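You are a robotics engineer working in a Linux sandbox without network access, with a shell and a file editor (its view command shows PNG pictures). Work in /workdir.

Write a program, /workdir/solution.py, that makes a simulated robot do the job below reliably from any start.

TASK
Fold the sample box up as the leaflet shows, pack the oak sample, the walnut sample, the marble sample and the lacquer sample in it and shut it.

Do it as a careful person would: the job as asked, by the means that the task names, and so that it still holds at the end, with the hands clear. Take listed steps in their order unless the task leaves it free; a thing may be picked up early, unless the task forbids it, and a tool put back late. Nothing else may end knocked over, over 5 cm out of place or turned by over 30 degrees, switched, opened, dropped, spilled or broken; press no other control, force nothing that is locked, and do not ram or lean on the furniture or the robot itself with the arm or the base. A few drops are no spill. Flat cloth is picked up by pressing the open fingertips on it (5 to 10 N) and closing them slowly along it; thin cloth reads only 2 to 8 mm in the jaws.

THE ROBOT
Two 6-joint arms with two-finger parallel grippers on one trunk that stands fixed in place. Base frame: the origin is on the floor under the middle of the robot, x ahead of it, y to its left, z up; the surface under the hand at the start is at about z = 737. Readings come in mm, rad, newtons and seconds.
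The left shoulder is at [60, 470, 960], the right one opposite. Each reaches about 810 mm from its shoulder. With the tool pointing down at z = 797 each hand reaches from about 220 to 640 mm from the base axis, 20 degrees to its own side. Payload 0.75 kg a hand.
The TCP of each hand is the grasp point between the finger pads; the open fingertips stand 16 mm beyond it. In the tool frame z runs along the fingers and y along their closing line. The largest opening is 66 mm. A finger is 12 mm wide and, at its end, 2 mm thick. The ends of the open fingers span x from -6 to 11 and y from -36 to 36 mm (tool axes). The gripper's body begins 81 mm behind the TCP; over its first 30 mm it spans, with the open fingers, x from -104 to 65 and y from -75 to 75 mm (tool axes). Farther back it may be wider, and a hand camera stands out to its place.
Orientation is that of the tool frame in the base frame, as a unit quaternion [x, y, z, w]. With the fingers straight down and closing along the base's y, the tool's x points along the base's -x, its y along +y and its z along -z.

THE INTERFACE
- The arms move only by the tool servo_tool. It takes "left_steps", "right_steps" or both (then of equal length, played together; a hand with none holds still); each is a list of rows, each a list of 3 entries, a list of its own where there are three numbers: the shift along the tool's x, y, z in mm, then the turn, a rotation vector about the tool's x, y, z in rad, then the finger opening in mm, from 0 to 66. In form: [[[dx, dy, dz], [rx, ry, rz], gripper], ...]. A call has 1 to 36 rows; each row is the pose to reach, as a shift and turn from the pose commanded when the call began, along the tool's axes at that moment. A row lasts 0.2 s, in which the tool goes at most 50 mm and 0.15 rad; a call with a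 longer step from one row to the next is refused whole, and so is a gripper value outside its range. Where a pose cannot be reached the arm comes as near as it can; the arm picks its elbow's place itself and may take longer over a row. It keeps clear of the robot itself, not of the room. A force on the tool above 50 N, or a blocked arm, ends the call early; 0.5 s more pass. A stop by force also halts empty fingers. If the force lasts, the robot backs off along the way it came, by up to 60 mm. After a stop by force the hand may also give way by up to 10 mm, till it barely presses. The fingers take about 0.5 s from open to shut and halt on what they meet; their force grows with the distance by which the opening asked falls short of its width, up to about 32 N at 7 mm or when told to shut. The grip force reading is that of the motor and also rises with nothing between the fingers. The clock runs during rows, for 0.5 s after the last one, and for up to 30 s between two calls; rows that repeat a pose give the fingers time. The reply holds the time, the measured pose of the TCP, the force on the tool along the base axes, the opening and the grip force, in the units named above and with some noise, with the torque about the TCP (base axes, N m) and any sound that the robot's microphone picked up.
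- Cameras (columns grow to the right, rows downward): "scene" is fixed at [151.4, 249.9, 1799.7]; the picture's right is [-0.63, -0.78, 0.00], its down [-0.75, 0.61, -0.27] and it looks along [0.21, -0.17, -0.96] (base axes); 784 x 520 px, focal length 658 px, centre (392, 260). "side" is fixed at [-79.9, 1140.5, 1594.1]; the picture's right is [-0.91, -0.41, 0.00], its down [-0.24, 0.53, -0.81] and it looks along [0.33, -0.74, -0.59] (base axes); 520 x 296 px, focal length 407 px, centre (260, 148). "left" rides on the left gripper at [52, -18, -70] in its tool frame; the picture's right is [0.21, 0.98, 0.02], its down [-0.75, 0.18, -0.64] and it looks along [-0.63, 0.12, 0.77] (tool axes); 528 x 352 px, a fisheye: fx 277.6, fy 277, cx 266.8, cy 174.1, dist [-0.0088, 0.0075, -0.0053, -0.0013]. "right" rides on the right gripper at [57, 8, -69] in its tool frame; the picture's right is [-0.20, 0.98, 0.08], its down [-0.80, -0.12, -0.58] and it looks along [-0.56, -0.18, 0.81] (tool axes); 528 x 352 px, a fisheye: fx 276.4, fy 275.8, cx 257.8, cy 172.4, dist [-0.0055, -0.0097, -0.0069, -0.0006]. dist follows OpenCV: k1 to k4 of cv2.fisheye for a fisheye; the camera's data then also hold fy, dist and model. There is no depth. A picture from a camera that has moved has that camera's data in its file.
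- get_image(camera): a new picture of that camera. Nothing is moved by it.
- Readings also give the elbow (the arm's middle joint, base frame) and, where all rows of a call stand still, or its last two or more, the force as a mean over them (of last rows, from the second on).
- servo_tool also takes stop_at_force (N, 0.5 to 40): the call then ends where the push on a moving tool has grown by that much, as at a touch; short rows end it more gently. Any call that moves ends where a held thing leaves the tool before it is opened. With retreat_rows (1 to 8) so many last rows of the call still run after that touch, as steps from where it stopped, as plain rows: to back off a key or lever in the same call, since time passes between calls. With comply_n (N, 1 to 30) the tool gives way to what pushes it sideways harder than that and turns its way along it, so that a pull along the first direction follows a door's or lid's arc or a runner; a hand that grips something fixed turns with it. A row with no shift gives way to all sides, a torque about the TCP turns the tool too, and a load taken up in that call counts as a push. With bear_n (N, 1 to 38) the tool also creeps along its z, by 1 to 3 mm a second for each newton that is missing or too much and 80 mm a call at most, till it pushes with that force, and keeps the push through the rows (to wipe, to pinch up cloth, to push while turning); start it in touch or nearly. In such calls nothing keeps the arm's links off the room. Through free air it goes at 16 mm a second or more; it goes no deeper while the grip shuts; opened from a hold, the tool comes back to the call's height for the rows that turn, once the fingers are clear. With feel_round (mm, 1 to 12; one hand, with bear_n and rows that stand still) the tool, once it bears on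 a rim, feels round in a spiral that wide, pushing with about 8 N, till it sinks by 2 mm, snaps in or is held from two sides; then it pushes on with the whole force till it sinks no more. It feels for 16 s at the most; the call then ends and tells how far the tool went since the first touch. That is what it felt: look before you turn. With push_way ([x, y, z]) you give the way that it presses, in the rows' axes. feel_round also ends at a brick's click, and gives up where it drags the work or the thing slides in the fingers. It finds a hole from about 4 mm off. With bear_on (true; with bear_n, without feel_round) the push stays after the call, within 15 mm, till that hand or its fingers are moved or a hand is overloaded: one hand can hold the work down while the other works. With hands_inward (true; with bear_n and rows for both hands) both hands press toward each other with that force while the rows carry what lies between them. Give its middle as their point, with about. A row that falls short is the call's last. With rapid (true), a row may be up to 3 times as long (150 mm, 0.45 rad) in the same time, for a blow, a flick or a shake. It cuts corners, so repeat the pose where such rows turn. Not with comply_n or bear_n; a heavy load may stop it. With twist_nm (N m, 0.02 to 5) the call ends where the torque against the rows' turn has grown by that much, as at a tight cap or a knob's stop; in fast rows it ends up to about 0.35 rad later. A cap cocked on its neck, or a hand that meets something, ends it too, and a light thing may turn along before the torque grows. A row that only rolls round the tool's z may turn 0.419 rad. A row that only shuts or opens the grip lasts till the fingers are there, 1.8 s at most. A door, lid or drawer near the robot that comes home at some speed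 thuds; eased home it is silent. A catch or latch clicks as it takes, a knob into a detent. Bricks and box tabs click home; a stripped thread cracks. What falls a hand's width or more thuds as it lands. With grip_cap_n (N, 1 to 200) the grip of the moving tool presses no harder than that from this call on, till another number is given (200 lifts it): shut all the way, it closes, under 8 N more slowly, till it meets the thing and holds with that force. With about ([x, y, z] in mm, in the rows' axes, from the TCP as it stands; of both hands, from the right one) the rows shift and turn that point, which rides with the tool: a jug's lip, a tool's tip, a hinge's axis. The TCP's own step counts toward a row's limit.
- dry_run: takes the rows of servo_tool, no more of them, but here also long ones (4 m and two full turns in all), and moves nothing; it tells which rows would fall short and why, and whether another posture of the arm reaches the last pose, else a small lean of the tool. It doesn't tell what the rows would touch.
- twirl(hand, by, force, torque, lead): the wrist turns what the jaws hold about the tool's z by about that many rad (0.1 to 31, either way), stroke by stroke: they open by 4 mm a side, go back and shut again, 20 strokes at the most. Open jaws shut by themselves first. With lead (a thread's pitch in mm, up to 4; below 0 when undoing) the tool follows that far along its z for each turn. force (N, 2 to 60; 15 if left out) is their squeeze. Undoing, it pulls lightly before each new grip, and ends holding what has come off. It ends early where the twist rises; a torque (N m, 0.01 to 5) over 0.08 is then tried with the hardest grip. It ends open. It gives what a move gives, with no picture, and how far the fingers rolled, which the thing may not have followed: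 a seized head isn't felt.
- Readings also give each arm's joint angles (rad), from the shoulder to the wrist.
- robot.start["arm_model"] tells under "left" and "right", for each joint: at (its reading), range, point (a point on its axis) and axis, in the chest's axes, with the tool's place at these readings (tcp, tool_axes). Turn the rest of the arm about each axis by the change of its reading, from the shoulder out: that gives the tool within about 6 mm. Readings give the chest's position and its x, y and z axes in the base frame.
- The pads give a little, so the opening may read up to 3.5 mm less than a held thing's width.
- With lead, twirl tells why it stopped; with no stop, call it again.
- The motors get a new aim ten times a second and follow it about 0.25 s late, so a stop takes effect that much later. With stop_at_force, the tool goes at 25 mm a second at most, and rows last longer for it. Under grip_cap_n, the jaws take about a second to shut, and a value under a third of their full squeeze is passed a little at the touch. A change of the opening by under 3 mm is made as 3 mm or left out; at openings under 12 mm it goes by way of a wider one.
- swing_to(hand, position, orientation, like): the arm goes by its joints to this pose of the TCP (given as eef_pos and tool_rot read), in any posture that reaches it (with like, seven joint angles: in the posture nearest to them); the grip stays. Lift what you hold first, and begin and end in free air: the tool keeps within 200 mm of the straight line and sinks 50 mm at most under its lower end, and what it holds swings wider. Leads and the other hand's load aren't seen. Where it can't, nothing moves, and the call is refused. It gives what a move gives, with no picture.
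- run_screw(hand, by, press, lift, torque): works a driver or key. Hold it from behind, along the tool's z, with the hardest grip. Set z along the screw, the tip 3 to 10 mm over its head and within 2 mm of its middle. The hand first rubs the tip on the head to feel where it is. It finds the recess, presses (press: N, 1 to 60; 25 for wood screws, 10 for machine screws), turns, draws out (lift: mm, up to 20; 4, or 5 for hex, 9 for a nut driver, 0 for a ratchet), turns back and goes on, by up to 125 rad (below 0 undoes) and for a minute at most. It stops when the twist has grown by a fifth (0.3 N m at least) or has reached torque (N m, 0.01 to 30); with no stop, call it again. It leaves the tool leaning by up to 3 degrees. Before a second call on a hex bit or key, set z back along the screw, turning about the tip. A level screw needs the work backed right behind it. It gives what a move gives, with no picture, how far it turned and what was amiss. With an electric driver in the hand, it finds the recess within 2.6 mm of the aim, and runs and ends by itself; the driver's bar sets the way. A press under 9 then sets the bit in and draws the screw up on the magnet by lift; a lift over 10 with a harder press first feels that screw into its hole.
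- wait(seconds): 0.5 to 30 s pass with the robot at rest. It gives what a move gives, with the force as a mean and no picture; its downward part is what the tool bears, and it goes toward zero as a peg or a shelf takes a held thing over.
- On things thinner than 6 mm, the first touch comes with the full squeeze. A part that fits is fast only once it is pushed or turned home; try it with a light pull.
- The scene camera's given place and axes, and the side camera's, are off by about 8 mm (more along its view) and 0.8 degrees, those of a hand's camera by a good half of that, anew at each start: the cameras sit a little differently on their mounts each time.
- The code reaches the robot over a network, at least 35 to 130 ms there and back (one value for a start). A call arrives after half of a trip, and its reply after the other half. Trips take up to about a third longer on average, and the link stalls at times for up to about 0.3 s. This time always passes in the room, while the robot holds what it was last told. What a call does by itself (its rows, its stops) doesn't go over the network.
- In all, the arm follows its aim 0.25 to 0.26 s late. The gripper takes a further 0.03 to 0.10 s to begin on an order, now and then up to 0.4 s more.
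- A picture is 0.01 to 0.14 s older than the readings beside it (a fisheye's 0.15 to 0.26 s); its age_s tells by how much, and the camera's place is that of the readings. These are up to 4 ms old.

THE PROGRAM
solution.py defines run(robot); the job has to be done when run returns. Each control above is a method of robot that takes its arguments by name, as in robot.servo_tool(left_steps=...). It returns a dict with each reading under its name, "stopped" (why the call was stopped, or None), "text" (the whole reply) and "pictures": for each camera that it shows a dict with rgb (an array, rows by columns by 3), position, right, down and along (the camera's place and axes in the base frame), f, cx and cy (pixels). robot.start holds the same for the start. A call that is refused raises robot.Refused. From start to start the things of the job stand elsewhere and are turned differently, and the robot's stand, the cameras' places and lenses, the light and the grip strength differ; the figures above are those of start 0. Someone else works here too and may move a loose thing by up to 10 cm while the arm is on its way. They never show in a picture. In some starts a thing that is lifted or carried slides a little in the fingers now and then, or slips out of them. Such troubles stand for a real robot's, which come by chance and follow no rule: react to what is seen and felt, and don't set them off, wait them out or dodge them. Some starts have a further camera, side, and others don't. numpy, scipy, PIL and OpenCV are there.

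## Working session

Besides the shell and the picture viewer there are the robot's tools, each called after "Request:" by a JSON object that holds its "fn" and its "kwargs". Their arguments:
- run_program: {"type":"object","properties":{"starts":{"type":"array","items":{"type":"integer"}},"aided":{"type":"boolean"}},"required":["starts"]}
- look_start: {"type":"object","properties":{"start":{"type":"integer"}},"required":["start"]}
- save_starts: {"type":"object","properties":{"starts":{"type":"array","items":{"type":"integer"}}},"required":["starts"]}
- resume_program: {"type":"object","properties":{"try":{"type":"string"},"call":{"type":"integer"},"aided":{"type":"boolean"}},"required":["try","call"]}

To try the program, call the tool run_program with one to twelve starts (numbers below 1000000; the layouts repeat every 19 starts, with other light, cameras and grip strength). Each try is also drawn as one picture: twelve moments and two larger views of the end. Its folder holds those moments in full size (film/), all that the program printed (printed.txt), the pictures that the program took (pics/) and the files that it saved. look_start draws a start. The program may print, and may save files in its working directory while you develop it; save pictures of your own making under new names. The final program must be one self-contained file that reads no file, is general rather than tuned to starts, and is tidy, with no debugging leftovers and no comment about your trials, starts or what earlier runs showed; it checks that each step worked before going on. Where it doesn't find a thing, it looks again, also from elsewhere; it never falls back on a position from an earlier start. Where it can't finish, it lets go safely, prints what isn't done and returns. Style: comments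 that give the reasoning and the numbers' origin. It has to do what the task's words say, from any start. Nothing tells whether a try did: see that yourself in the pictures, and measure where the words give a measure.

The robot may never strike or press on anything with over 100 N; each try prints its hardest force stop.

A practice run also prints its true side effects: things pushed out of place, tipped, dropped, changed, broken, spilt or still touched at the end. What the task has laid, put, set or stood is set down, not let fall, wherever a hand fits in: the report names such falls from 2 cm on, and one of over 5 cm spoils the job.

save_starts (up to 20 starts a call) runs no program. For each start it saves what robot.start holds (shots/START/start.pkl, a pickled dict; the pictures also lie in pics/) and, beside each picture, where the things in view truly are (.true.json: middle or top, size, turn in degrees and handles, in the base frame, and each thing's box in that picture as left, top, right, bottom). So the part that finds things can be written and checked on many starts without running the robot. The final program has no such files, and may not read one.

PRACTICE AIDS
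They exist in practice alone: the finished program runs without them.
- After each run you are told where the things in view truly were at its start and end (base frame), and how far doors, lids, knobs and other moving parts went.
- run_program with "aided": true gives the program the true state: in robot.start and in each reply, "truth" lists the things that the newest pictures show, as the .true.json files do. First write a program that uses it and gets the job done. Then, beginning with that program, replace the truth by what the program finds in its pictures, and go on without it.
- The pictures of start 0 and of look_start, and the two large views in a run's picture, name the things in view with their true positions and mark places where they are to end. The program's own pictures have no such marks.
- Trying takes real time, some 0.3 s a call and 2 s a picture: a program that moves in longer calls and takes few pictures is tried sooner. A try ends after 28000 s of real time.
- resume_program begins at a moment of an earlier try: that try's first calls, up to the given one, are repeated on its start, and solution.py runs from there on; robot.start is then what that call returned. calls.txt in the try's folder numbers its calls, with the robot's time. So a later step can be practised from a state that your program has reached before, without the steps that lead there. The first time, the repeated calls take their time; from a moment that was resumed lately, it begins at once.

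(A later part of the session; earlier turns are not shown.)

```bash
cd /workdir && cat src/b_vision.py
```

```text
# ---------------------------------------------------------------- pictures

def sample_at(image, uv, outside=0):
    """The image's values at pixel places of the shape (rows, columns, 2)."""
    return cv2.remap(image, uv.astype(np.float32), None, cv2.INTER_LINEAR,
                     borderMode=cv2.BORDER_CONSTANT, borderValue=outside)


class View:
    """A picture, the place of its camera, and which pixels the robot itself hides."""

    def __init__(self, picture, rig, arm=None):
        self.arm = arm
        self.rgb = np.asarray(picture["rgb"])
        self.focal = vec(picture["f"], picture.get("fy", picture["f"]))
        self.centre = vec(picture["cx"], picture["cy"]) - 0.5  # to pixel middles
        self.fisheye = list(picture["dist"]) if picture.get("model") == "fisheye" else None
        self.p = vec(*picture["position"])
        self.R = from_rotvec(to_rotvec(vec(picture["right"], picture["down"], picture["along"]).T))
        self.robot_balls = np.vstack([other.balls(other.q, other.width)
                                      for other in rig.arms if other is not arm])
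        if arm:
            self.reading, self.width = arm.reading, arm.width
            tip, R = arm.forward(arm.reading)
            self.on_tool = R.T @ (self.p - tip + arm.shift), R.T @ self.R
        self.locate()
        self.develop()

    def locate(self):
        """Place a hand's camera by the arm's calibration."""
        if self.arm:
            tip, R = self.arm.forward(self.reading + self.arm.offset)
            self.p = tip + R @ (self.on_tool[0] + self.arm.mount[:3])
            self.R = R @ from_rotvec(self.arm.mount[3:]) @ self.on_tool[1]

    def develop(self):
        """Colour ratios, which shadows hardly change, and the mask of hidden pixels."""
        smooth = cv2.GaussianBlur(self.rgb.astype(np.float32), (0, 0), 0.7)
        logs = np.log(smooth + 6)
        self.light = logs.mean(axis=2)
        self.tint = logs[..., ::2] - logs[..., 1:2]  # red and blue against green
        self.red_less_blue = smooth[..., 0] - smooth[..., 2]
        rows, columns = self.light.shape
        pixels = np.dstack(np.meshgrid(np.arange(0.5, columns, 2), np.arange(0.5, rows, 2)))
        rays = self.rays(pixels)
        to_balls = self.robot_balls[:, :3] - self.p
        tangent = np.sqrt(np.maximum(norm(to_balls) ** 2 - (self.robot_balls[:, 3] + 6) ** 2, 0))
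        hidden = (rays @ to_balls.T > tangent).any(axis=2)
        for z in (PLATFORM_LOW, PLATFORM_HIGH):
            x = self.p[0] + rays[..., 0] * (z - self.p[2]) / np.minimum(rays[..., 2], -1e-3)
            hidden |= (x < PLATFORM_X + 6) & (self.p[2] > z)
        if self.fisheye:
            hidden |= norm((pixels - self.centre) / self.focal) > 1.05  # the lens's dark rim
        self.hidden = cv2.resize(hidden.astype(np.float32), (columns, rows))
        if self.arm:
            self.hide_fingers()

    def hide_fingers(self):
        tip, R = self.arm.forward(self.reading + self.arm.offset)
        for k in (1, -1):
            rings = []
            for height in np.r_[-4, 0:100:6]:
                across = np.interp(height, [0, 55, 70, 95], [6, 22, 31, 25]) + 4
                thick = np.interp(height, [0, 45, 70], [2, 20, 25]) + 4
                ring = vec(*[(x, k * (self.width / 2 + y), -height)
                             for x in (-across, 0, across) for y in (-3, thick / 2, thick)])
                rings.append(self.project(tip + ring @ R.T))
            for pair in zip(rings, rings[1:]):
                cv2.fillConvexPoly(self.hidden, cv2.convexHull(np.vstack(pair).astype(np.int32)), 1)

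    def stretch(self, angle):
        """The fisheye's distortion factor at an angle off its axis."""
        return np.polyval([*self.fisheye[::-1], 1], np.minimum(angle, 1.3) ** 2)

    def lens(self, points):
        if self.fisheye:
            off_axis = np.hypot(points[..., 0], points[..., 1]) + 1e-9
            angle = np.arctan2(off_axis, points[..., 2])
            scale = angle * self.stretch(angle) / off_axis
        else:
            scale = 1 / np.maximum(points[..., 2], 1)
        return self.centre + self.focal * points[..., :2] * scale[..., None]

    def project(self, points):
        return self.lens((points - self.p) @ self.R)

    def rays(self, uv):
        flat = (uv - self.centre) / self.focal
        size = norm(flat)[..., None] + 1e-9
        angle = size / self.stretch(size / self.stretch(size)) if self.fisheye else np.arctan(size)
        return np.concatenate([flat / size * np.sin(angle), np.cos(angle)], -1) @ self.R.T

    def seen_at(self, image, points):
        uv = self.project(points)
        return sample_at(image, uv)[sample_at(self.hidden, uv, 1) == 0]

    def learn_colours(self, on_table, on_card=None):
        """Take the table's tint from the bluest of some places, the card's from others.

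        `warmth` is then 0 on the table, 1 on card and about 0.4 on grey things.
        """
        red_less_blue = np.float32([1, -1])
        tints, lights = (self.seen_at(image, on_table) for image in (self.tint, self.light))
        if len(tints) < 100:
            self.hidden[:], tints, lights = 1, self.tint[0], self.light[0]
        blue = tints @ red_less_blue < np.percentile(tints @ red_less_blue, 6) + 0.15
        tint = np.median(tints[blue], axis=0)
        self.colour = np.dstack([self.tint, self.light - np.percentile(lights[blue], 85)])
        # Things differ from the table in tint or, like white marble, are far lighter.
        unlike = np.maximum(norm(self.tint - tint) / max(0.55 * norm(tint), 0.09),
                            self.colour[..., 2] / 0.25)
        self.thing = np.float32(np.interp(unlike, [0.75, 1.25], [-1, 1]))
        warmth = (self.tint - tint) @ red_less_blue
        card = [] if on_card is None else self.seen_at(warmth, on_card)
        self.warmth = warmth / (max(float(np.percentile(card, 60)), 0.4) if len(card) > 20 else 0.65)
        self.card = np.float32(np.interp(self.warmth, [0.15, 0.35, 0.55, 0.8], [-1, 0, 0, 1])
                               * (self.hidden == 0))


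# ---------------------------------------------------------------- the blank

# The blank as measured in calibrated pictures of it. Each panel has the panel it
# hangs on, the bearing in which it leaves its crease, the crease's distance from the
# origin along that bearing, and its outline in the flat blank.
Panel = namedtuple("Panel", "parent outward crease outline")
CARD = 3.0  # thickness; the creases lie halfway through it


def mirrored(half):
    return half + [(-x, y) for x, y in half[::-1]]


def cut_panels():
    panels = {
        "floor": Panel(None, 0, 0, mirrored([(91.5, -86.5), (91.5, 86.5)])),
        "front wall": Panel("floor", -90, 86.5, mirrored([(91.5, -134.6), (91.5, -86.5)])),
        "wall top": Panel("front wall", -90, 134.6, mirrored([(88.5, -141.5), (88.5, -134.6)])),
        "inner wall": Panel("wall top", -90, 141.5, mirrored(
            [(32, -188), (35, -191), (65, -191), (68, -188), (86, -188), (88.5, -141.5)])),
        "back wall": Panel("floor", 90, 86.5, mirrored([(91.5, 86.5), (91.5, 134.5)])),
        "lid": Panel("back wall", 90, 134.5, mirrored([(88.5, 134.5), (88.5, 297)])),
        "flap": Panel("lid", 90, 297, mirrored([(82.3, 297), (70.5, 336.5)])),
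    }
    pairs = {
        "side": Panel("floor", 0, 91.5, [(91.5, -83), (139.5, -83), (139.5, 83), (91.5, 83)]),
        "front ear": Panel("side", -90, 83, [(93.5, -143.7), (127, -143.7), (137.5, -123),
                                             (137.5, -83), (93.5, -83)]),
        "back ear": Panel("side", 90, 83, [(93.5, 83), (137.5, 83), (137.5, 120),
                                           (127, 137.7), (93.5, 137.7)]),
        "wing": Panel("lid", 0, 87, [(87, 140), (97, 143), (106, 151), (115, 162),
                                     (127, 182), (127, 275), (87, 290)]),
    }
    for name, (parent, outward, crease, outline) in pairs.items():
        for which in ("right ", "left "):
            panels[which + name] = Panel(which + parent if parent in pairs else parent,
                                         outward, crease, outline)
            outward, outline = wrap(180 - outward), [(-x, y) for x, y in outline[::-1]]
    return panels


def rim_points():
    """Points about 5 mm apart round every panel, their outward normals, their panels."""
    points, normals, owners = [], [], []
    for index, panel in enumerate(PANELS.values()):
        corners = np.array([(x, y, CARD / 2) for x, y in panel.outline])
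        for a, b in zip(corners, np.roll(corners, -1, axis=0)):
            for point in np.linspace(a, b, int(norm(b - a) / 5) + 1, endpoint=False):
                points.append(point)
                normals.append(np.cross(b - a, UP) / norm(b - a) * (norm(point - a) > 0))
                owners.append(index)
    return np.array(points), np.array(normals), np.array(owners)


PANELS = cut_panels()
SIDES = "left side", "right side"
RIM, RIM_NORMAL, RIM_OWNER = rim_points()
# The rim is a cut edge where no other panel lies close beyond it.
RIM_CUT = cdist(RIM + 1e3 * RIM_NORMAL, RIM - 1e3 * RIM_NORMAL).min(axis=1) > 6


class Blank:
    """Where the blank lies and how far each crease is folded."""

    def __init__(self, place, yaw, angles=()):
        self.place, self.yaw = np.array(place, float), yaw
        self.angle = {**dict.fromkeys(PANELS, 0.0), **dict(angles)}

    def folded(self, angles):
        """A copy with some creases at other angles."""
        return Blank(self.place, self.yaw, {**self.angle, **angles})

    def slid(self, shift, turn, pivot):
        """A copy that has turned about a point of the box frame while that has shifted."""
        return Blank(self.to_base(pivot + rot_z(turn / 2) @ shift - rot_z(turn) @ pivot), self.yaw + turn, self.angle)

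    def to_base(self, points):
        return np.asarray(points, float) @ rot_z(self.yaw).T + self.place

    def to_box(self, points):
        return (points - self.place) @ rot_z(self.yaw)

    def frames(self):
        """For each panel the turn and shift from the flat blank to the base frame."""
        frames = {None: (rot_z(self.yaw), self.place)}
        for name, panel in PANELS.items():
            R, shift = frames[panel.parent]
            if self.angle[name]:
                fold = tipped(panel.outward, -self.angle[name])
                crease = vec(*cos_sin(panel.outward) * panel.crease, CARD / 2)
                R, shift = R @ fold, shift + R @ (crease - fold @ crease)
            frames[name] = R, shift
        return frames

    def rim(self):
        """The panels' rim points, their outward normals and the normals of their faces."""
        frames = self.frames()
        R, shift = (np.array([frames[name][k] for name in PANELS])[RIM_OWNER] for k in (0, 1))
        return (np.einsum("nij,nj->ni", R, RIM) + shift,
                np.einsum("nij,nj->ni", R, RIM_NORMAL), R[:, :, 2])

    def height(self, panel):
        return self.rim()[0][RIM_OWNER == list(PANELS).index(panel), 2].max() - self.place[2]

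    def balls(self):
        """Small balls along the edges and across the faces of what stands off the table."""
        rim = self.rim()[0]
        lid = rim[RIM_OWNER == list(PANELS).index("lid")]
        points = np.vstack([rim[::2], (lid[::6] + lid.mean(axis=0)) / 2])
        points = points[points[:, 2] > self.place[2] + 10]
        return np.column_stack([points, np.full(len(points), CARD / 2)])

    def touch(self, point, closing, lean=0, tilt=0, flip=1, width=OPEN, finger=0):
        """The pose that puts a fingertip's lower corner at a point of the box frame.

        `finger` is 1 for the one on the side of the bearing `closing`, -1 for the
        other and 0 for the middle between them.
        """
        R = hand_axes(closing, lean, tilt, flip)
        corner = vec(-6 * np.sign(round(R[2, 0], 2)), finger * flip * width / 2, 0)
        return Pose(self.to_base(point - R @ corner), rot_z(self.yaw) @ R, width)

    def pinch(self, panel, point, coming_from, lean, flip, width):
        """The pose of jaws round a panel; point and bearing are those in the flat blank."""
        R, shift = self.frames()[panel]
        return Pose(R @ vec(*point, CARD / 2) + shift, R @ hand_axes(coming_from, lean, -90, flip), width)


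def filled(outlines, shape):
    """Mask of the panels, given their rim points' places in a picture or a map."""
    mask = np.zeros(shape, np.uint8)
    corners = np.round(np.clip(outlines, -3000, 3000) * 8).astype(np.int32)
    for index in range(len(PANELS)):
        cv2.fillPoly(mask, [corners[RIM_OWNER == index]], 1, shift=3)
    return mask


# Rim points found in a picture: which ones, on which face, where, and the edge's normal.
Edges = namedtuple("Edges", "index face uv normal sought")


def find_edges(view, blank, search):
    """Steps from card to table within `search` pixels of the model's silhouette."""
    points, outward, faces = blank.rim()
    uv = view.project(points)
    along = view.project(points + np.cross(faces, outward)) - uv
    normal = along[:, ::-1] * [1, -1] / (norm(along)[:, None] + 1e-9)
    normal *= np.sign(((view.project(points + outward) - uv) * normal).sum(1))[:, None]
    # Of the card's two faces, the one that lies farther out makes the silhouette.
    to_face = view.project(points + faces * CARD / 2) - uv
    face = np.sign((to_face * normal).sum(1))[:, None]
    covered = filled(uv, view.light.shape).astype(np.float32)
    uv = uv + face * to_face

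    def across(steps):
        return uv[:, None] + normal[:, None] * np.asarray(steps)[:, None]

    sought = ((sample_at(covered, across([2.5, 4, 6])).max(1) < 0.3) & outward.any(1)
              & (sample_at(view.hidden, across([-4, 0, 4]), 1).max(1) == 0))
    steps = np.arange(-search - 4, search + 4.1, 0.5)
    warmth, redness = sample_at(view.warmth, across(steps)), sample_at(view.red_less_blue, across(steps))
    seen = sample_at(view.hidden, across(steps), 1) == 0
    is_step = seen[:, :-16] & seen[:, 16:] & (warmth[:, :-16] > 0.65) & (warmth[:, 16:] < 0.33)
    drop = redness[:, 6:-10] - redness[:, 10:-6]
    peak = (drop * is_step * (1 - 0.3 * abs(steps[8:-8]) / search)).argmax(1)
    rows = np.arange(len(peak))
    index = np.flatnonzero(sought & is_step[rows, peak] & (drop[rows, peak] > 4)
                           & (peak > 0) & (peak < drop.shape[1] - 1))
    a, b, c = (drop[index, peak[index] + k] for k in (-1, 0, 1))
    offset = steps[8:-8][peak[index]] + 0.5 * np.clip(0.5 * (a - c) / np.minimum(a - 2 * b + c, -1e-6), -1, 1)
    return Edges(index, face[index], uv[index] + normal[index] * offset[:, None], normal[index], sought.sum())


def fit(sightings, apply, spread, searches):
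    """Fit blanks to their silhouettes; `sightings` are pairs of a view and a blank.

    `apply(x)` changes blanks or calibrations by x, which is expected to be of the size
    `spread`. Returns the numbers of rim points that match and that should be seen,
    and the uncertainty that is left of x.
    """
    def misses(x):
        apply(x * spread)
        rims = {blank: blank.rim() for blank in {blank for _, blank in sightings}}
        out = []
        for (view, blank), edges in zip(sightings, found):
            points, _, faces = rims[blank]
            uv = view.project(points[edges.index] + faces[edges.index] * edges.face * CARD / 2)
            out.append(((uv - edges.uv) * edges.normal).sum(1))
        return np.concatenate(out)

    x, unit = np.zeros(len(spread)), np.eye(len(spread))
    for search in searches:
        found = [find_edges(view, blank, search) for view, blank in sightings]
        miss = misses(x)
        slopes = np.array([misses(x + 1e-3 * step) - miss for step in unit]).T / 1e-3
        for tolerance in vec(0.6, 0.3, 0.15) * search:
            # Neighbouring points share their errors, so each counts as if 1.5 px off.
            weights = 1 / (1 + (miss / tolerance) ** 2) / max(1.5, tolerance) ** 2
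            information = slopes.T * weights @ slopes + unit
            x -= np.linalg.solve(information, slopes.T @ (weights * miss) + x)
            miss = misses(x)
    DEV.fit = dict(found=found, miss=miss)  # DEV
    return ((abs(miss) < 1.2).sum(), sum(edges.sought for edges in found),
            np.sqrt(np.diag(np.linalg.inv(information))) * spread)


class Grid:
    """Square cells over a part of the table; rows go along x and columns along y."""

    def __init__(self, low, high, cell):
        self.low, self.cell = vec(*low), cell
        self.xy = np.dstack(np.meshgrid(*(np.arange(a, b, cell) for a, b in zip(low, high)), indexing="ij"))
        self.shape = self.xy.shape[:2]

    def at_height(self, z):
        return np.dstack([self.xy, np.full(self.shape, z)])

    def uv(self, points):
        return ((points[..., :2] - self.low) / self.cell)[..., ::-1]


# All that the hands can reach and what stands just beyond it.
WORK_AREA = Grid((60, -560), (900, 760), 5)


def search_blank(views, blank):
    """Put the blank where its footprint best matches the views, wherever that is."""
    grid, size = WORK_AREA, 70
    evidence = sum(sample_at(view.card, view.project(grid.at_height(blank.place[2] + CARD))) for view in views)
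    evidence = np.pad(np.tanh(evidence), size)
    rim, best = blank.to_box(blank.rim()[0]), -np.inf
    for yaw in range(-180, 180, 4):
        inside = filled((rim @ rot_z(yaw).T)[:, 1::-1] / grid.cell + size, (2 * size + 1,) * 2)
        ring = cv2.dilate(inside, np.ones((11, 11))) - inside
        # A tan floor looks like card as well, so the table round the blank counts more.
        score = cv2.matchTemplate(evidence, np.float32(inside - 2.5 * ring), cv2.TM_CCORR)
        if score.max() > best:
            best, blank.yaw = score.max(), yaw
            blank.place[:2] = grid.xy[np.unravel_index(score.argmax(), score.shape)]


def calibrate(rig, sightings, searches):
    """Fit the blank's places and sides, the table's height and both arms' errors at once."""
    blanks = list({id(blank): blank for _, blank in sightings}.values())
    before = [blank.folded({}) for blank in blanks]
    # The hands lie 2 to 6 degrees and the cameras some millimetres off their readings.
    arm_spread = [0.02, 0.008, 0.008, 0.05, 0.02, 0.05] + [1] * 3 + [3.5] * 3 + [0.007] * 3
    errors = np.concatenate([np.r_[arm.offset, arm.shift, arm.mount] for arm in rig.arms])

    def apply(x):
        for arm, values in zip(rig.arms, (errors + x[:30]).reshape(2, 15)):
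            arm.offset, arm.shift, arm.mount = np.split(values, [6, 9])
        for blank, old, change in zip(blanks, before, x[31:].reshape(-1, 5)):
            blank.place, blank.yaw = old.place + vec(*change[:2], x[30]), old.yaw + change[2]
            for side, more in zip(SIDES, change[3:]):
                blank.angle[side] = old.angle[side] and old.angle[side] + more
        for view, _ in sightings:
            view.locate()

    goals = [arm.goal_q - arm.offset for arm in rig.arms]
    result = fit(sightings, apply, vec(*arm_spread * 2, 8, *[30, 30, 6, 3, 3] * len(blanks)), searches)
    for arm, goal in zip(rig.arms, goals):
        arm.goal_q = goal + arm.offset
        arm.goal = Pose(*arm.forward(arm.goal_q), arm.goal.width)
    return result


def place_fixed_camera(view, blank):
    """Correct a fixed camera's place, which is given 8 mm and 0.8 degrees off."""
    p, R = view.p, view.R

    def apply(x):
        view.p, view.R = p + x[:3], from_rotvec(x[3:]) @ R

    matched, sought, _ = fit([(view, blank)], apply, vec(8, 8, 8, 0.014, 0.014, 0.014), (24, 12, 6, 3))
    return matched > max(40, 0.6 * sought)


def cues(view, table):
    """Two maps of what speaks for card at a pixel, and for a cut edge.

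    The floor is tan too, so card's colour counts only where the table would show.
    A cut edge shows its flutes, as fine stripes of light and dark.
    """
    rays = view.rays(np.dstack(np.meshgrid(*map(np.arange, view.light.shape[::-1]))))
    behind = view.p + rays * (table.z - view.p[2]) / np.minimum(rays[..., 2:], -0.01)
    on_table = np.minimum(table.read(table.inside, behind), table.read(table.from_stand, behind)) > 5
    ripple = view.light - cv2.GaussianBlur(view.light, (0, 0), 1.5)
    ripple = np.sqrt(cv2.GaussianBlur(ripple ** 2, (0, 0), 1.2))
    grain = np.median(ripple[view.card > 0.9]) if (view.card > 0.9).any() else 1
    return (np.minimum(view.card, on_table),
            np.float32(np.clip((ripple - 1.5 * grain) / 0.03, 0, 1) * (view.hidden == 0) * (view.warmth > 0.4)))


# Creases in a row can stand in for each other, so they are searched together.
CHAINS = [("front wall", "inner wall"), ("back wall", "lid")]


def search_folds(views, maps, blank, panels):
    """Set one or two creases to the angles that match the views best, from coarse to fine."""
    def folded(angles):
        angles = dict(zip(panels, angles))
        if "inner wall" in angles:
            angles["wall top"] = angles["inner wall"] / 3
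        return blank.folded(angles)

    @lru_cache(None)
    def likeness(angles):
        rim = folded(angles).rim()[0]
        # Card does not go under the table; what cannot be seen is left as expected.
        total = -100 * max(blank.place[2] - rim[:, 2].min(), 0) - 0.2 * norm(np.subtract(angles, expected))
        for view, (card, cut) in zip(views, maps):
            uv = view.project(rim)
            total += card[filled(uv, card.shape) > 0].sum() + 15 * sample_at(cut, uv[None, RIM_CUT]).sum()
        return total

    def climbed(angles):
        for step in np.repeat((6, 3, 1), 4):
            angles = max(product(*[(a, a - step, a + step) for a in angles]), key=likeness)
        return angles

    expected = tuple(map(blank.angle.get, panels))
    coarse = product(range(0, 97, 12), range(0, 133, 12)) if panels[1:] else zip(range(-39, 166, 3))
    starts = [expected, *sorted(coarse, key=likeness)[-4:]]
    blank.angle.update(folded(max(map(climbed, starts), key=likeness)).angle)


def refine(views, blank, unsure, searches):
    """Fit place and folds to the silhouette; returns the share of it that matches."""
    place, yaw, angles = blank.place.copy(), blank.yaw, dict(blank.angle)
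    bent = [name for name in PANELS if angles[name]]

    def apply(x):
        blank.place, blank.yaw = place + x[:3], yaw + x[3]
        blank.angle.update({name: angles[name] + change for name, change in zip(bent, x[4:])})

    matched, sought, _ = fit([(view, blank) for view in views], apply,
                             vec(10, 10, 0.1, 3, *[8 if name in unsure else 1 for name in bent]), searches)
    DEV.match = matched, sought  # DEV
    return matched / max(sought, 80)


def track(views, blank, unsure, table):
    """Find the blank's place and the `unsure` creases' angles; returns the share that matches."""
    maps, expected = [cues(view, table) for view in views], dict(blank.angle)
    groups = [chain for chain in CHAINS if set(chain) & set(unsure)]
    groups += [(name,) for name in PANELS if name in unsure and name not in sum(CHAINS, ("wall top",))]
    for searches in ((24, 12, 6), (12, 6)):
        refine(views, blank, unsure, searches)
        blank.angle.update(expected)
        for panels in groups:
            search_folds(views, maps, blank, panels)
        expected = dict(blank.angle)
    return refine(views, blank, unsure, (6, 3, 3))
```

```bash
cd /workdir && cat src/f_pack.py
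```

```text
# ---------------------------------------------------------------- making room and packing

# Where the box is worked on: first well within the left hand's reach, then within the
# right's (about 590 mm from a shoulder at this height). `borne` are the points of the box
# frame that need the table under them there: where fingers press and where samples lie.
Place = namedtuple("Place", "x y yaw borne")
LEFT_PLACE = Place(406, 70, 0, mirrored([(40, -60), (95, 0), (95, 60), (10, 200)]))
RIGHT_PLACE = Place(392, -35, 0, mirrored([(10, -140), (60, -60), (60, 87), (10, 300)]))
# The middle of the blank's area, and the area's mean distance from there.
DRAG_MIDDLE, DRAG_RADIUS = vec(0, 68, 0), 160


def take_stock(bench):
    """Find the blank, the table, the leaflet's stand and the samples."""
    for arm in bench.rig.arms:
        bench.rest(arm)
    views = [bench.picture()] + [bench.view_from(arm, vec(330, 250 * arm.side, 1170),
                                                 vec(420, 150 * arm.side, TABLE_Z)) for arm in bench.rig.arms]
    for view in views:
        view.learn_colours(WORK_AREA.at_height(TABLE_Z))
    search_blank(views, bench.blank)
    # Views from different heights and rolls tell the joints' errors apart.
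    views = bench.survey([(250, 330, 0), (70, 380, -80), (-100, 330, -130),
                          (-280, 380, 0), (-100, 300, 80), (70, 280, 130)])
    scene = bench.picture()
    if place_fixed_camera(scene, bench.blank):
        bench.scene_camera = scene.p, scene.R
        scene.develop()
        views.append(scene)
    bench.table = Table(views, bench.blank)
    bench.rig.obstacles = bench.table.obstacles
    found = spot_samples(views, bench.table, bench.blank, SAMPLE_AREA)
    bench.samples = name_samples(found, list(SAMPLE_COLOURS))
    for name in SAMPLE_COLOURS:
        if name not in bench.samples:
            search_sample(bench, name)


def search_sample(bench, name):
    """Look over the whole table for a sample, with more cameras each time."""
    views = []
    for arm, y in ((None, 0), (bench.rig.right, -300), (bench.rig.right, -50),
                   (bench.rig.left, 100), (bench.rig.left, 400)):
        for idle in bench.rig.arms:
            if idle is not arm:
                bench.rest(idle)
        views.append(bench.view_from(arm, vec(430, y, 1130), vec(430, y, TABLE_Z)) if arm else bench.picture())
        found = name_samples(spot_samples(views, bench.table, bench.blank, SAMPLE_AREA),
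                             [other for other in SAMPLE_COLOURS if other not in bench.packed])
        if name in found:
            bench.samples.update(found)
            return
    raise Setback(f"the {name} sample was not found")


def respot(bench, name, view):
    """Update a sample from a close view; tells how far it lay from where it was thought."""
    old = bench.samples[name].p
    found = spot_samples([view], bench.table, bench.blank, Grid(old[:2] - 75, old[:2] + 76, 1.5))
    found = [sample for sample in found if norm(sample.p - old) < 35]
    if not found:
        DEV.log("respot failed", name, found)  # DEV
        return np.inf
    bench.samples[name] = found[0]
    DEV.sample(name, found[0], old)  # DEV
    return norm(found[0].p - old)


def sight_sample(bench, name):
    """See exactly where a sample lies now, since it may have been moved."""
    for _ in range(2):
        place = bench.samples[name].p
        arm = min(bench.rig.arms, key=lambda arm: norm(arm.shoulder - place))
        bench.release()
        bench.rest(bench.rig.other(arm))
        if respot(bench, name, bench.view_from(arm, place + UP * 230, place)) < np.inf:
            return
        search_sample(bench, name)
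    raise Setback(f"the {name} sample was not recognised from close by")


def working_place(bench, wanted):
    """The blank as near to a wanted place as the table and the leaflet's stand allow."""
    table, z = bench.table, bench.blank.place[2]
    flat = Blank((0, 0, 0), 0).rim()[0]
    borne = np.pad(wanted.borne, [(0, 0), (0, 1)])
    changes = sorted(product(range(-16, 81, 8), range(-24, 161, 8), range(-12, 45, 4)),
                     key=lambda change: norm(vec(*change) * [1.3 if change[0] > 0 else 3, 1, 2.5]))
    for change in changes:
        x, y, yaw = np.add(wanted[:3], change)
        blank = Blank((x, y, z), yaw)
        if (table.read(table.inside, blank.to_base(borne)).min() >= 8
                and table.read(table.from_stand, blank.to_base(flat)).min() >= 25):
            return blank
    raise GiveUp("the table has no room for the blank within reach of both hands")


def distance_map(mask):
    return WORK_AREA.cell * ndimage.distance_transform_edt(mask == 0)


def pushes(bench, goal):
    """Pushes on the blank's edge, those that bring it nearest to `goal` first.

    A thing that drags on the table goes along the push and turns by the push's moment
    about its middle. Each push is a rim point's index and the blank's places on its way.
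    """
    blank, table = bench.blank, bench.table
    rim, outward, _ = blank.rim()
    outline, samples = blank.to_box(rim[::3]), sample_balls(bench.samples.values())
    beside = table.read(distance_map(filled(WORK_AREA.uv(rim), WORK_AREA.shape)), rim + 14 * outward)
    straight = norm(sum(np.roll(outward, k, axis=0) for k in (-1, 0, 1))) > 2.9

    def room(place):
        points = place.to_base(outline)
        return min(table.read(table.from_stand, points).min(), gap(np.pad(points, [(0, 0), (0, 1)]), samples),
                   table.read(table.inside, place.to_base(DRAG_MIDDLE)) - 70)

    def astray(place):
        # The edge toward the robot is the hardest to get at, so x counts most.
        off = (goal.to_base(DRAG_MIDDLE) - place.to_base(DRAG_MIDDLE)) * [2.5, 1, 0]
        return np.hypot(norm(off), np.radians(wrap(goal.yaw - place.yaw)) * DRAG_RADIUS)

    def finger_room(place, index):
        tip = place.to_base(RIM[index] + 8 * RIM_NORMAL[index])
        return min(table.read(table.inside, tip) - 8, tip[0] - PLATFORM_X - 30)

    found, least_room = [], min(room(blank), 6)
    for index in np.flatnonzero((rim[:, 2] < blank.place[2] + CARD) & straight & (beside > 9))[::3]:
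        for slant in (0, 18, -18, 35, -35):  # within what the pad's friction holds
            force = -rot_z(slant) @ RIM_NORMAL[index]
            motion = force + np.cross(RIM[index] - DRAG_MIDDLE, force) * UP / DRAG_RADIUS
            places, step = [blank], motion / norm(motion) * np.clip(astray(blank) / 12, 3, 15)
            while len(places) < 16 and finger_room(blank, index) > 0:
                place = places[-1].slid(step * [1, 1, 0], np.degrees(step[2] / DRAG_RADIUS), DRAG_MIDDLE)
                if astray(place) > astray(places[-1]) or finger_room(place, index) < 0 or room(place) < least_room:
                    break
                places.append(place)
            gain = astray(blank) - astray(places[-1])
            if gain > 2:
                found.append((gain * (1 - abs(slant) / 300), index, places))
    return [entry[1:] for entry in sorted(found, key=lambda entry: -entry[0])]


def push_blank(bench, goal):
    """Push the blank toward `goal` with the pad of a finger that slides on the table.

    Pressing on it would not do: the fingers grip card no better than the table does.
    Tells whether any useful push was within reach.
    """
    rig = bench.rig
    for index, places in pushes(bench, goal):
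        def make(lean, flip):
            def at(place, off, z):
                point = RIM[index] * [1, 1, 0] + RIM_NORMAL[index] * off + UP * z
                return place.touch(point, bearing(RIM_NORMAL[index]), lean, -8, flip, OPEN, 1)

            return [at(places[0], 8, 10), at(places[0], 8, 0), *[at(place, 0, 0) for place in places]]

        ways = [way for arm in rig.arms for way in rig.ways(
            arm, make, product((0, 15, -15, 30, -30, 42, -42), FLIPS), lambda lean, flip: 0.3 * abs(lean),
            bench.things() - [0, 0, 0, 8])]
        if ways:
            way = bench.alone("push the blank", ways)
            bench.reach(way, UP * 60)
            bench.skim(way.arm, way.poses[1:])
            DEV.state(bench, f"pushed {RIM[index][:2].round()} to {places[-1].place[:2].round()} {places[-1].yaw:.0f}", way.arm)  # DEV
            bench.leave(way.arm, UP * 70)
            bench.blank.place, bench.blank.yaw = places[-1].place, places[-1].yaw
            bench.look(way.arm, 70)
            return True
    return False


def slide_box(bench, wanted, leeway):
    """Bring the box to a working place, unless it is within `leeway` mm of it."""
    blank, goal = bench.blank, working_place(bench, wanted)

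    def astray():
        return max(norm(goal.place - blank.place), 3 * abs(wrap(goal.yaw - blank.yaw)))

    for count in range(10):
        if astray() < (8 + count if count else leeway):
            break
        DEV.log("goal", goal.place, goal.yaw)  # DEV
        clear_samples(bench, [blank, goal, working_place(bench, RIGHT_PLACE)])
        if not push_blank(bench, goal):
            break
    if astray() > 30:
        raise Setback("the blank does not get to its place")


def clear_samples(bench, places):
    """Put aside the samples that lie where the blank will pass or the hands will work."""
    grid = WORK_AREA
    rims = [place.folded(bench.blank.angle).rim()[0] for place in places]
    swept = sum(filled(grid.uv(rim), grid.shape) for ends in zip(rims, rims[1:]) for rim in np.linspace(*ends, 12))
    # The hand that rolls the front wall up starts low in front of it.
    front = places[-1].to_base([(x, y, 0) for x, y in mirrored([(30, -300), (45, -180)])])
    cv2.fillConvexPoly(swept, grid.uv(front).astype(np.int32), 1)
    free = distance_map(swept)
    for name in sorted(bench.samples, key=lambda name: bench.samples[name].p[1]):
        if bench.table.read(free, sample_balls([bench.samples[name]])).min() < 26:
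            sight_sample(bench, name)
            bring(bench, name, lambda: spare_places(bench, name, free))


def spare_places(bench, name, free):
    """Places to put a sample down, the handiest first; `free` maps the room there is."""
    table, sample = bench.table, bench.samples[name]
    others = sample_balls([other for other in bench.samples.values() if other is not sample])
    places = []
    for p in WORK_AREA.at_height(table.z)[::2, ::2][((free > 42) & (table.inside > 36)
                                                     & (table.from_stand > 65))[::2, ::2]]:
        to_shoulder = min((arm.shoulder - p for arm in bench.rig.arms), key=norm)[:2]
        if p[0] > PLATFORM_X + 60 and 250 < norm(to_shoulder) < 660:
            # Lengthwise toward the shoulder, a leaning hand can take it from farther off.
            place = sample._replace(p=p, yaw=bearing(to_shoulder) + 90)
            jaws = np.column_stack([sample_points(place, [(-36, 0, 5), (36, 0, 5)]), (12, 12)])
            room = min(gap(np.vstack([sample_balls([place]), jaws]), others),
                       table.read(free, sample_balls([place])).min() - 24)
            if room > 8:
                places.append((0.1 * norm(p - sample.p) + 0.5 * max(norm(to_shoulder) - 560, 0)
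                               - min(room, 16), place))
    return [place for _, place in sorted(places, key=lambda entry: entry[0])[:120:4]]


def carry_ways(bench, name, goal):
    """Ways to take a sample by its long sides and to put it down at `goal`."""
    blank, start, walls = bench.blank, bench.samples[name], bench.blank.balls()
    others = [other for other in (*bench.samples.values(), *bench.packed.values()) if other is not start]

    def make(lean, tilt, flip, half_turns):
        def at(p, part, width):
            yaw = start.yaw + part * (wrap(2 * (goal.yaw - start.yaw)) / 2 + 180 * half_turns)
            return Blank(p, yaw).touch(UP * (4 + abs(tilt) / 3), 0, lean, tilt, flip, width)

        return [at(start.p + UP * 35, 0, OPEN), at(start.p, 0, OPEN),
                *[at(p, part, start.size[0]) for p, part in zip(places, parts)], at(goal.p, 1, start.size[0] + 6)]

    # It goes straight or else round the raised lid, and is turned on the last stretch.
    behind = min(blank.to_box(start.p)[1], 330)
    for detour in [[]] + [blank.to_base([(x, behind, 0), (x, 40, 0)]) for x in (-165, 165) if behind > 60]:
        corners = [start.p, *detour, goal.p]
        stretches = [np.linspace(a, b, int(norm(b - a) / 30) + 4) for a, b in zip(corners, corners[1:])]
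        places = np.vstack(stretches)
        parts = np.r_[np.zeros(len(places) - len(stretches[-1])), np.linspace(0, 1, len(stretches[-1]))]
        # It is carried low, just over the other samples, and higher only to clear the walls.
        near_wall = cdist(places[:, :2], walls[walls[:, 2] < start.p[2] + 55, :2]).min(axis=1, initial=np.inf) < 70
        places[:, 2] = start.p[2] + np.where(near_wall, 62, 30)
        if gap(np.column_stack([places + UP * 42, np.full(len(places), 45)]), walls) > 0:
            ways = [way for arm in bench.rig.arms for way in bench.rig.ways(
                arm, make, product((0, 12, -12, 24, -24, 36, -36), (0, 12, -12), FLIPS, (0, 1, -1)),
                lambda lean, tilt, flip, half_turns: 0.25 * abs(lean) + 1.5 * abs(tilt) + 2 * abs(half_turns),
                np.vstack([walls, sample_balls(others)]) - [0, 0, 0, 6])]
            if ways:
                return ways
    return []


def carry(bench, name, goal, ways):
    rig = bench.rig
    way = bench.alone(f"carry the {name} sample", ways)
    arm = way.arm
    bench.reach(way, UP * 30)
    if respot(bench, name, bench.picture(arm)) > 15:
        raise Setback(f"the {name} sample has moved")
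    ways = [other for other in carry_ways(bench, name, goal)
            if other.arm is arm and abs(other.q - way.q).max() < 0.5]
    _, down, *carried, put = rig.best(ways, f"take the {name} sample").poses
    rig.move(arm, [shifted(down, UP * 22)], step=15)
    rig.settle(arm)
    rig.move(arm, [down], step=8)
    rig.settle(arm)
    rig.move(arm, [opened(down, 0)], dwell=4, touching=True, grip_cap_n=200)
    DEV.state(bench, "gripped", arm)  # DEV
    width = arm.width
    if not 38 < width < 56:
        raise Setback(f"the {name} sample was not gripped")
    try:
        for stretch in (carried[:1], carried[1:], carried[-1:], [put]):
            rig.move(arm, [opened(pose, 0) for pose in stretch], step=12, touching=stretch[0] is put)
            if arm.width < width - 10:
                raise Setback(f"the {name} sample slipped out of the fingers")
    except Setback:
        if arm.width >= width - 10:  # still held, so it goes back to where it lay
            rig.move(arm, [opened(carried[0]._replace(p=vec(*carried[0].p[:2], arm.goal.p[2])), 0),
                           opened(down, 0)], step=12, touching=True)
        raise
    DEV.state(bench, "put", arm)  # DEV
    rig.move(arm, [opened(put, width + 10)], dwell=3, touching=True)
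    bench.samples[name] = goal
    bench.leave(arm, UP * 65)
    DEV.sample(name, goal, goal.p)  # DEV


def bring(bench, name, goals):
    """Carry a sample to the first of `goals()` that a hand can; else draw it nearer first."""
    for _ in range(3):
        for goal in goals():
            ways = carry_ways(bench, name, goal)
            if ways:
                return carry(bench, name, goal, ways)
        draw_nearer(bench, name)
        sight_sample(bench, name)
    raise Setback(f"no hand can carry the {name} sample")


def draw_nearer(bench, name):
    """Move a sample to a handier place or, if no hand can grip it, turn it.

    A hand reaches far only if it leans, which it can do along the sample's length. So
    the sample's near corner is pushed round till its end points at the shoulder.
    """
    rig, sample = bench.rig, bench.samples[name]
    free = distance_map(filled(WORK_AREA.uv(bench.blank.rim()[0]), WORK_AREA.shape))
    for goal in spare_places(bench, name, free):
        ways = carry_ways(bench, name, goal)
        if ways:
            return carry(bench, name, goal, ways)
    arm = min(rig.arms, key=lambda arm: norm(arm.shoulder - sample.p))
    corner = np.sign((arm.shoulder - sample.p) @ rot_z(sample.yaw))

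    def make(lean, flip):
        return [Blank(sample.p, sample.yaw).touch(corner * (17, y, z), 90, lean, 0, flip, 0)
                for y, z in ((48, 30), (48, 5), (0, 5))]

    others = sample_balls([other for other in bench.samples.values() if other is not sample])
    way = bench.alone(f"turn the {name} sample", rig.ways(
        arm, make, product((0, 20, -20, 35, -35, 50, -50), FLIPS), lambda lean, flip: 0.2 * abs(lean),
        np.vstack([bench.blank.balls(), others - [0, 0, 0, 8]])))
    bench.reach(way, UP * 30)
    rig.move(arm, way.poses[1:], step=6, touching=True)
    bench.samples[name] = sample._replace(yaw=sample.yaw - 55 * corner[0] * corner[1])
    return bench.leave(arm, UP * 60)


def pack(bench, name):
    """Put a sample on the box's floor, clear of where the flap and the wings come down."""
    blank = bench.blank
    sight_sample(bench, name)

    def slots():
        places = [blank.to_base((x, y, CARD)) for y in (42, -28) for x in (35, -35)]
        return [bench.samples[name]._replace(p=p, yaw=blank.yaw) for p in places
                if all(norm(p - other.p) > 50 for other in bench.packed.values())]

    bring(bench, name, slots)
    bench.packed[name] = bench.samples.pop(name)
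```

```bash
cd /workdir && for r in 0 1 2 3; do echo "### $r"; grep -E "plan lift|shut |tipped|did not come|=====" runs/081_start$r/log.txt | cut -c1-130 | head -48; done
```

```text
### 0
#0 ===== 0 find the blank and the samples t=0
#38 ===== 1 calibrate the hands t=74
#183 ===== 2 fold the left side t=344
#183 plan lift the left side left (0, 0, -1) 17 17
#189   shut 66 tilt -2.0 h 5.8 lag -2,3,-1 push 0,0,-18 w65.2 err 4,1,2,0 
#190   shut 66 tilt -3.3 h 3.8 lag -3,3,-1 push 0,0,-18 w65.5 err 4,1,2,0 
#191   shut 63 tilt -4.6 h 2.7 lag -4,3,-1 push 0,0,-18 w65.2 err 4,1,2,0 
#192   tipped lag -2,2,0 push 0,0,-18 w53.6 err 5,1,2,0 
#199 SETBACK the left side did not come up
#204 plan lift the left side left (0, 0, -1) 21 21
#208   shut 66 tilt -2.0 h 5.7 lag -2,5,-1 push 0,0,-18 w65.2 err 6,1,2,0 
#209   shut 66 tilt -3.3 h 4.3 lag -3,4,-1 push 0,0,-18 w65.5 err 6,1,2,0 
#210   shut 63 tilt -4.6 h 3.4 lag -4,4,-1 push 0,0,-18 w65.2 err 6,1,2,0 
#211   tipped lag -1,3,0 push 0,0,-18 w52.9 err 6,2,2,0 
#219 SETBACK the left side did not come up
#224 plan lift the left side left (-30, 0, -1) 22 22
#230   shut 66 tilt -2.0 h 5.5 lag -2,6,-1 push 0,0,-18 w65.2 err 5,1,2,0 
#231   shut 66 tilt -3.3 h 4.4 lag -3,6,-1 push 0,0,-18 w65.5 err 4,1,2,0 
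#232   shut 63 tilt -4.6 h 2.8 lag -3,6,-1 push 0,0,-18 w62.3 err 5,2,2,0 
#233   shut 60 tilt -5.9 h 1.8 lag -3,6,-1 push 0,0,-18 w58.7 err 5,2,2,0 
#234   shut 57 tilt -6.9 h 1.0 lag -3,5,-1 push 0,0,-18 w56.2 err 5,2,2,0 
#235   shut 54 tilt -7.1 h 1.0 lag -5,5,-1 push 0,0,-18 w54.7 err 5,2,2,0 
#285 ===== 3 fold the right side t=576
#287 plan lift the right side left (60, 0, 1) 1 1
#292   shut 66 tilt -2.0 h 0.1 lag -2,1,0 push 0,0,-18 w65.9 err 5,0,2,0 
#293   shut 66 tilt -1.5 h 0.3 lag -2,1,0 push 0,0,-18 w65.9 err 5,0,2,0 
#294   shut 63 tilt -1.1 h 0.9 lag -1,1,0 push 0,0,-18 w63.4 err 5,0,2,0 
#295   shut 60 tilt -1.3 h 1.3 lag 0,1,0 push 0,0,-18 w63.0 err 5,0,2,0 
#296   tipped lag -2,2,1 push 0,0,-18 w53.3 err 9,0,2,0 RS=21
#329 ===== 4 fold the right back ear t=680
#341 ===== 5 fold the left back ear t=727
#357 ===== 6 calibrate the hands again t=774
#412 ===== 7 fold the right front ear t=880
#437 ===== 8 fold the left front ear t=944
#451 ===== 9 fold and lock the front wall t=990
#453 plan lift the inner wall right (0, 0, -1) 33 33
#458   shut 66 tilt -2.0 h 0.6 lag -4,-2,-2 push 0,0,-18 w65.5 err 6,1,1,1 LFE=85
#459   shut 66 tilt -1.9 h 0.6 lag -4,-2,-2 push 0,0,-18 w65.5 err 6,1,1,1 
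#460   shut 63 tilt -1.8 h 0.8 lag -4,-3,-2 push 0,0,-18 w65.2 err 6,1,1,1 
#461   tipped lag -5,-1,-1 push 0,0,-18 w55.4 err 6,1,1,1 
#468 SETBACK the inner wall did not come up
### 1
#0 ===== 0 find the blank and the samples t=0
#38 ===== 1 calibrate the hands t=82
#141 ===== 2 fold the left side t=265
#141 plan lift the left side left (0, 0, -1) 22 22
#146   shut 66 tilt -2.0 h -0.1 lag 0,1,2 push 0,0,-18 w65.8 err -1,3,-3,1 
#147   shut 66 tilt -1.3 h 0.7 lag 0,1,2 push 0,0,-18 w65.8 err -1,3,-3,1 
#148   shut 63 tilt -1.3 h 1.0 lag 1,1,2 push 0,0,-18 w62.4 err -1,3,-3,1 
#149   shut 60 tilt -1.5 h 1.2 lag 0,1,3 push 0,0,-18 w60.3 err -1,3,-3,1 
#150   shut 57 tilt -2.0 h 1.0 lag -1,1,3 push 0,0,-18 w60.1 err -1,3,-3,1 
#151   tipped lag 3,0,2 push 0,0,-18 w48.9 err -1,3,-3,1 
#159 SETBACK the left side did not come up
#164 plan lift the left side left (-30, 0, -1) 23 23
#170   shut 66 tilt -2.0 h -0.1 lag -1,3,2 push 0,0,-18 w65.8 err -1,5,-3,0 
#171   shut 66 tilt -1.3 h 0.9 lag 0,2,2 push 0,0,-18 w65.0 err -1,5,-3,0 
#172   shut 63 tilt -1.5 h 1.0 lag -1,2,2 push 0,0,-18 w64.5 err -1,5,-3,0 
#173   shut 60 tilt -1.7 h 0.7 lag 0,2,2 push 0,0,-18 w59.8 err -1,5,-3,0 
#174   shut 57 tilt -1.7 h 0.7 lag -1,2,2 push 0,0,-18 w59.3 err -1,5,-3,0 
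#175   tipped lag 4,2,1 push 0,0,-18 w47.3 err -1,5,-3,0 
#182 SETBACK the left side did not come up
#187 plan lift the left side left (-30, 0, -1) 24 24
#191   shut 66 tilt -2.0 h 0.4 lag 0,3,2 push 0,0,-18 w65.3 err -1,4,-3,0 
#192   shut 66 tilt -1.8 h 0.5 lag 0,2,2 push 0,0,-18 w65.3 err -1,4,-3,0 
#193   shut 63 tilt -1.6 h 0.6 lag -1,2,2 push 0,0,-18 w64.7 err -1,4,-3,0 
#194   tipped lag 2,2,3 push 0,0,-18 w52.5 err -1,5,-3,0 
#201 SETBACK the left side did not come up
#206 plan lift the left side left (-30, 0, -1) 25 25
#212   shut 66 tilt -2.0 h 0.7 lag -1,2,2 push 0,0,-18 w65.3 err -2,5,-3,0 
#213   shut 66 tilt -2.0 h 0.8 lag -1,2,2 push 0,0,-18 w65.5 err -2,5,-3,0 
#214   shut 63 tilt -2.1 h 0.8 lag -2,2,2 push 0,0,-18 w65.3 err -2,5,-3,0 
#215   tipped lag 0,1,4 push 0,0,-18 w55.4 err -2,5,-3,0 
#222 SETBACK the left side did not come up
### 2
#0 ===== 0 find the blank and the samples t=0
#38 ===== 1 calibrate the hands t=79
#162 ===== 2 fold the left side t=318
#162 plan lift the left side left (0, 0, -1) 20 20
#166   shut 66 tilt -2.0 h 5.3 lag 0,4,-1 push 0,0,-18 w65.7 err -4,4,2,0 
#167   shut 66 tilt -3.3 h 4.8 lag 0,2,0 push 0,0,-18 w65.9 err -5,5,2,0 
#168   shut 63 tilt -4.6 h 4.6 lag -3,2,1 push 0,0,-18 w63.4 err -5,5,2,0 
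#169   shut 60 tilt -5.9 h 4.4 lag -6,2,1 push 0,0,-18 w60.1 err -5,5,2,0 
#170   shut 57 tilt -7.2 h 4.7 lag -8,1,3 push 0,0,-18 w58.2 err -5,5,2,0 
#171   shut 54 tilt -8.5 h 4.7 lag -11,1,3 push 0,0,-18 w55.4 err -5,5,2,0 
#172   tipped lag -5,-2,-2 push 0,0,-18 w46.9 err -11,8,2,-1 
#179 SETBACK the left side did not come up
#184 plan lift the left side left (-30, 0, -1) 28 28
#188   shut 66 tilt -2.0 h 0.8 lag -1,4,-1 push 0,0,-18 w65.5 err -3,1,2,0 
#189   shut 66 tilt -2.1 h 0.9 lag -1,4,-1 push 0,0,-18 w65.5 err -3,1,2,0 
#190   shut 63 tilt -2.2 h 0.7 lag -1,4,-1 push 0,0,-18 w62.0 err -3,1,2,0 
#191   shut 60 tilt -2.2 h 0.8 lag -1,4,-1 push 0,0,-18 w59.4 err -3,2,2,0 
#192   shut 57 tilt -2.3 h 1.2 lag -2,3,-1 push 0,0,-18 w59.1 err -4,2,2,0 
#193   tipped lag 2,1,0 push 0,0,-18 w53.3 err -5,3,2,0 LS=54
#226 ===== 3 fold the right side t=478
#228 plan lift the right side left (60, 10, 1) 4 4
#232   shut 66 tilt -2.0 h 0.5 lag 0,1,0 push 0,0,-18 w65.4 err -2,4,2,0 
#233   shut 66 tilt -1.8 h 0.5 lag 0,2,0 push 0,0,-18 w65.4 err -2,4,2,0 
#234   shut 63 tilt -1.6 h 0.8 lag 0,2,0 push 0,0,-18 w65.1 err -1,4,2,0 
#235   tipped lag 0,2,1 push 0,0,-18 w54.6 err -3,5,2,0 
#242 SETBACK the right side did not come up
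#247 plan lift the right side left (60, 10, 1) 7 7
#254   shut 66 tilt -2.0 h 0.2 lag -1,1,0 push 0,0,-18 w65.7 err -3,2,2,1 
#255   shut 66 tilt -1.5 h 0.6 lag -1,1,0 push 0,0,-18 w65.9 err -3,2,2,1 
#256   shut 63 tilt -1.4 h 0.5 lag 0,1,-1 push 0,0,-18 w63.1 err -4,2,2,1 
#257   shut 60 tilt -1.3 h 1.2 lag 1,1,0 push 0,0,-18 w61.7 err -4,2,2,1 
#258   tipped lag 0,1,0 push 0,0,-18 w51.7 err 2,2,2,0 RS=18
#289 ===== 4 fold the right back ear t=642
#289 ===== 5 fold the left back ear t=642
#306 ===== 6 calibrate the hands again t=693
#361 ===== 7 fold the right front ear t=806
#399 ===== 8 fold the left front ear t=899
#424 ===== 9 fold and lock the front wall t=973
#426 plan lift the inner wall right (0, 0, -1) 31 31
#431   shut 66 tilt -2.0 h 0.3 lag -3,-1,-1 push 0,0,-18 w65.4 err -2,-1,3,0 
#432   shut 66 tilt -1.7 h 0.9 lag -2,-1,-1 push 0,0,-18 w65.4 err -2,-1,3,0 
#433   shut 63 tilt -1.9 h 1.1 lag -2,-2,-1 push 0,0,-18 w65.2 err -2,-1,3,0 
#434   tipped lag -1,1,0 push 0,0,-18 w55.6 err -3,-1,3,0 
#441 SETBACK the inner wall did not come up
### 3
#0 ===== 0 find the blank and the samples t=0
#39 ===== 1 calibrate the hands t=80
#159 ===== 2 fold the left side t=306
#159 plan lift the left side left (0, 0, -1) 15 15
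#163   shut 66 tilt -2.0 h 0.8 lag -1,4,-2 push 0,0,-18 w65.6 err -3,3,3,1 
#164   shut 66 tilt -2.1 h 0.8 lag -1,4,-2 push 0,0,-18 w65.6 err -3,3,3,1 
#165   shut 63 tilt -2.1 h 0.9 lag -1,5,-2 push 0,0,-18 w62.4 err -2,3,3,1 
#166   shut 60 tilt -2.3 h 0.8 lag -1,4,-2 push 0,0,-18 w59.1 err -2,3,3,1 
#167   shut 57 tilt -2.4 h 0.7 lag -2,4,-2 push 0,0,-18 w58.6 err -2,3,3,1 
#168   tipped lag 1,3,-2 push 0,0,-18 w50.2 err -3,4,3,1 LS=12
#175 SETBACK the left side did not come up
#180 plan lift the left side left (0, 0, -1) 18 18
#184   shut 66 tilt -2.0 h 1.1 lag -2,5,-2 push 0,0,-18 w65.6 err -4,3,3,0 
#185   shut 66 tilt -2.3 h 1.0 lag -2,5,-2 push 0,0,-18 w65.6 err -4,4,3,0 
#186   shut 63 tilt -2.6 h 0.9 lag -2,4,-2 push 0,0,-18 w62.4 err -4,4,3,0 
#187   shut 60 tilt -2.8 h 0.6 lag -1,4,-2 push 0,0,-18 w58.6 err -4,4,3,0 
#188   shut 57 tilt -2.6 h 0.7 lag -2,4,-2 push 0,0,-18 w56.4 err -4,4,3,0 
#189   shut 54 tilt -2.6 h 1.0 lag -3,4,-2 push 0,0,-18 w56.2 err -4,4,3,0 
#190   tipped lag 1,4,-2 push 0,0,-18 w50.0 err -4,4,3,0 LS=65
#221 ===== 3 fold the right side t=466
#223 plan lift the right side left (60, 10, 1) 4 4
#230   shut 66 tilt -2.0 h 0.3 lag -3,2,-1 push 0,0,-18 w65.6 err -3,5,3,0 
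#231   shut 66 tilt -1.6 h 0.4 lag -3,2,-1 push 0,0,-18 w65.9 err -3,5,3,0 
#232   shut 63 tilt -1.3 h 0.9 lag -2,2,-1 push 0,0,-18 w64.3 err -3,6,3,0 
#233   shut 60 tilt -1.5 h 1.3 lag -1,2,-1 push 0,0,-18 w64.0 err -3,5,3,0 
#234   tipped lag -2,3,2 push 0,0,-18 w54.3 err 16,6,3,-1 RS=20
#265 ===== 4 fold the right back ear t=576
```

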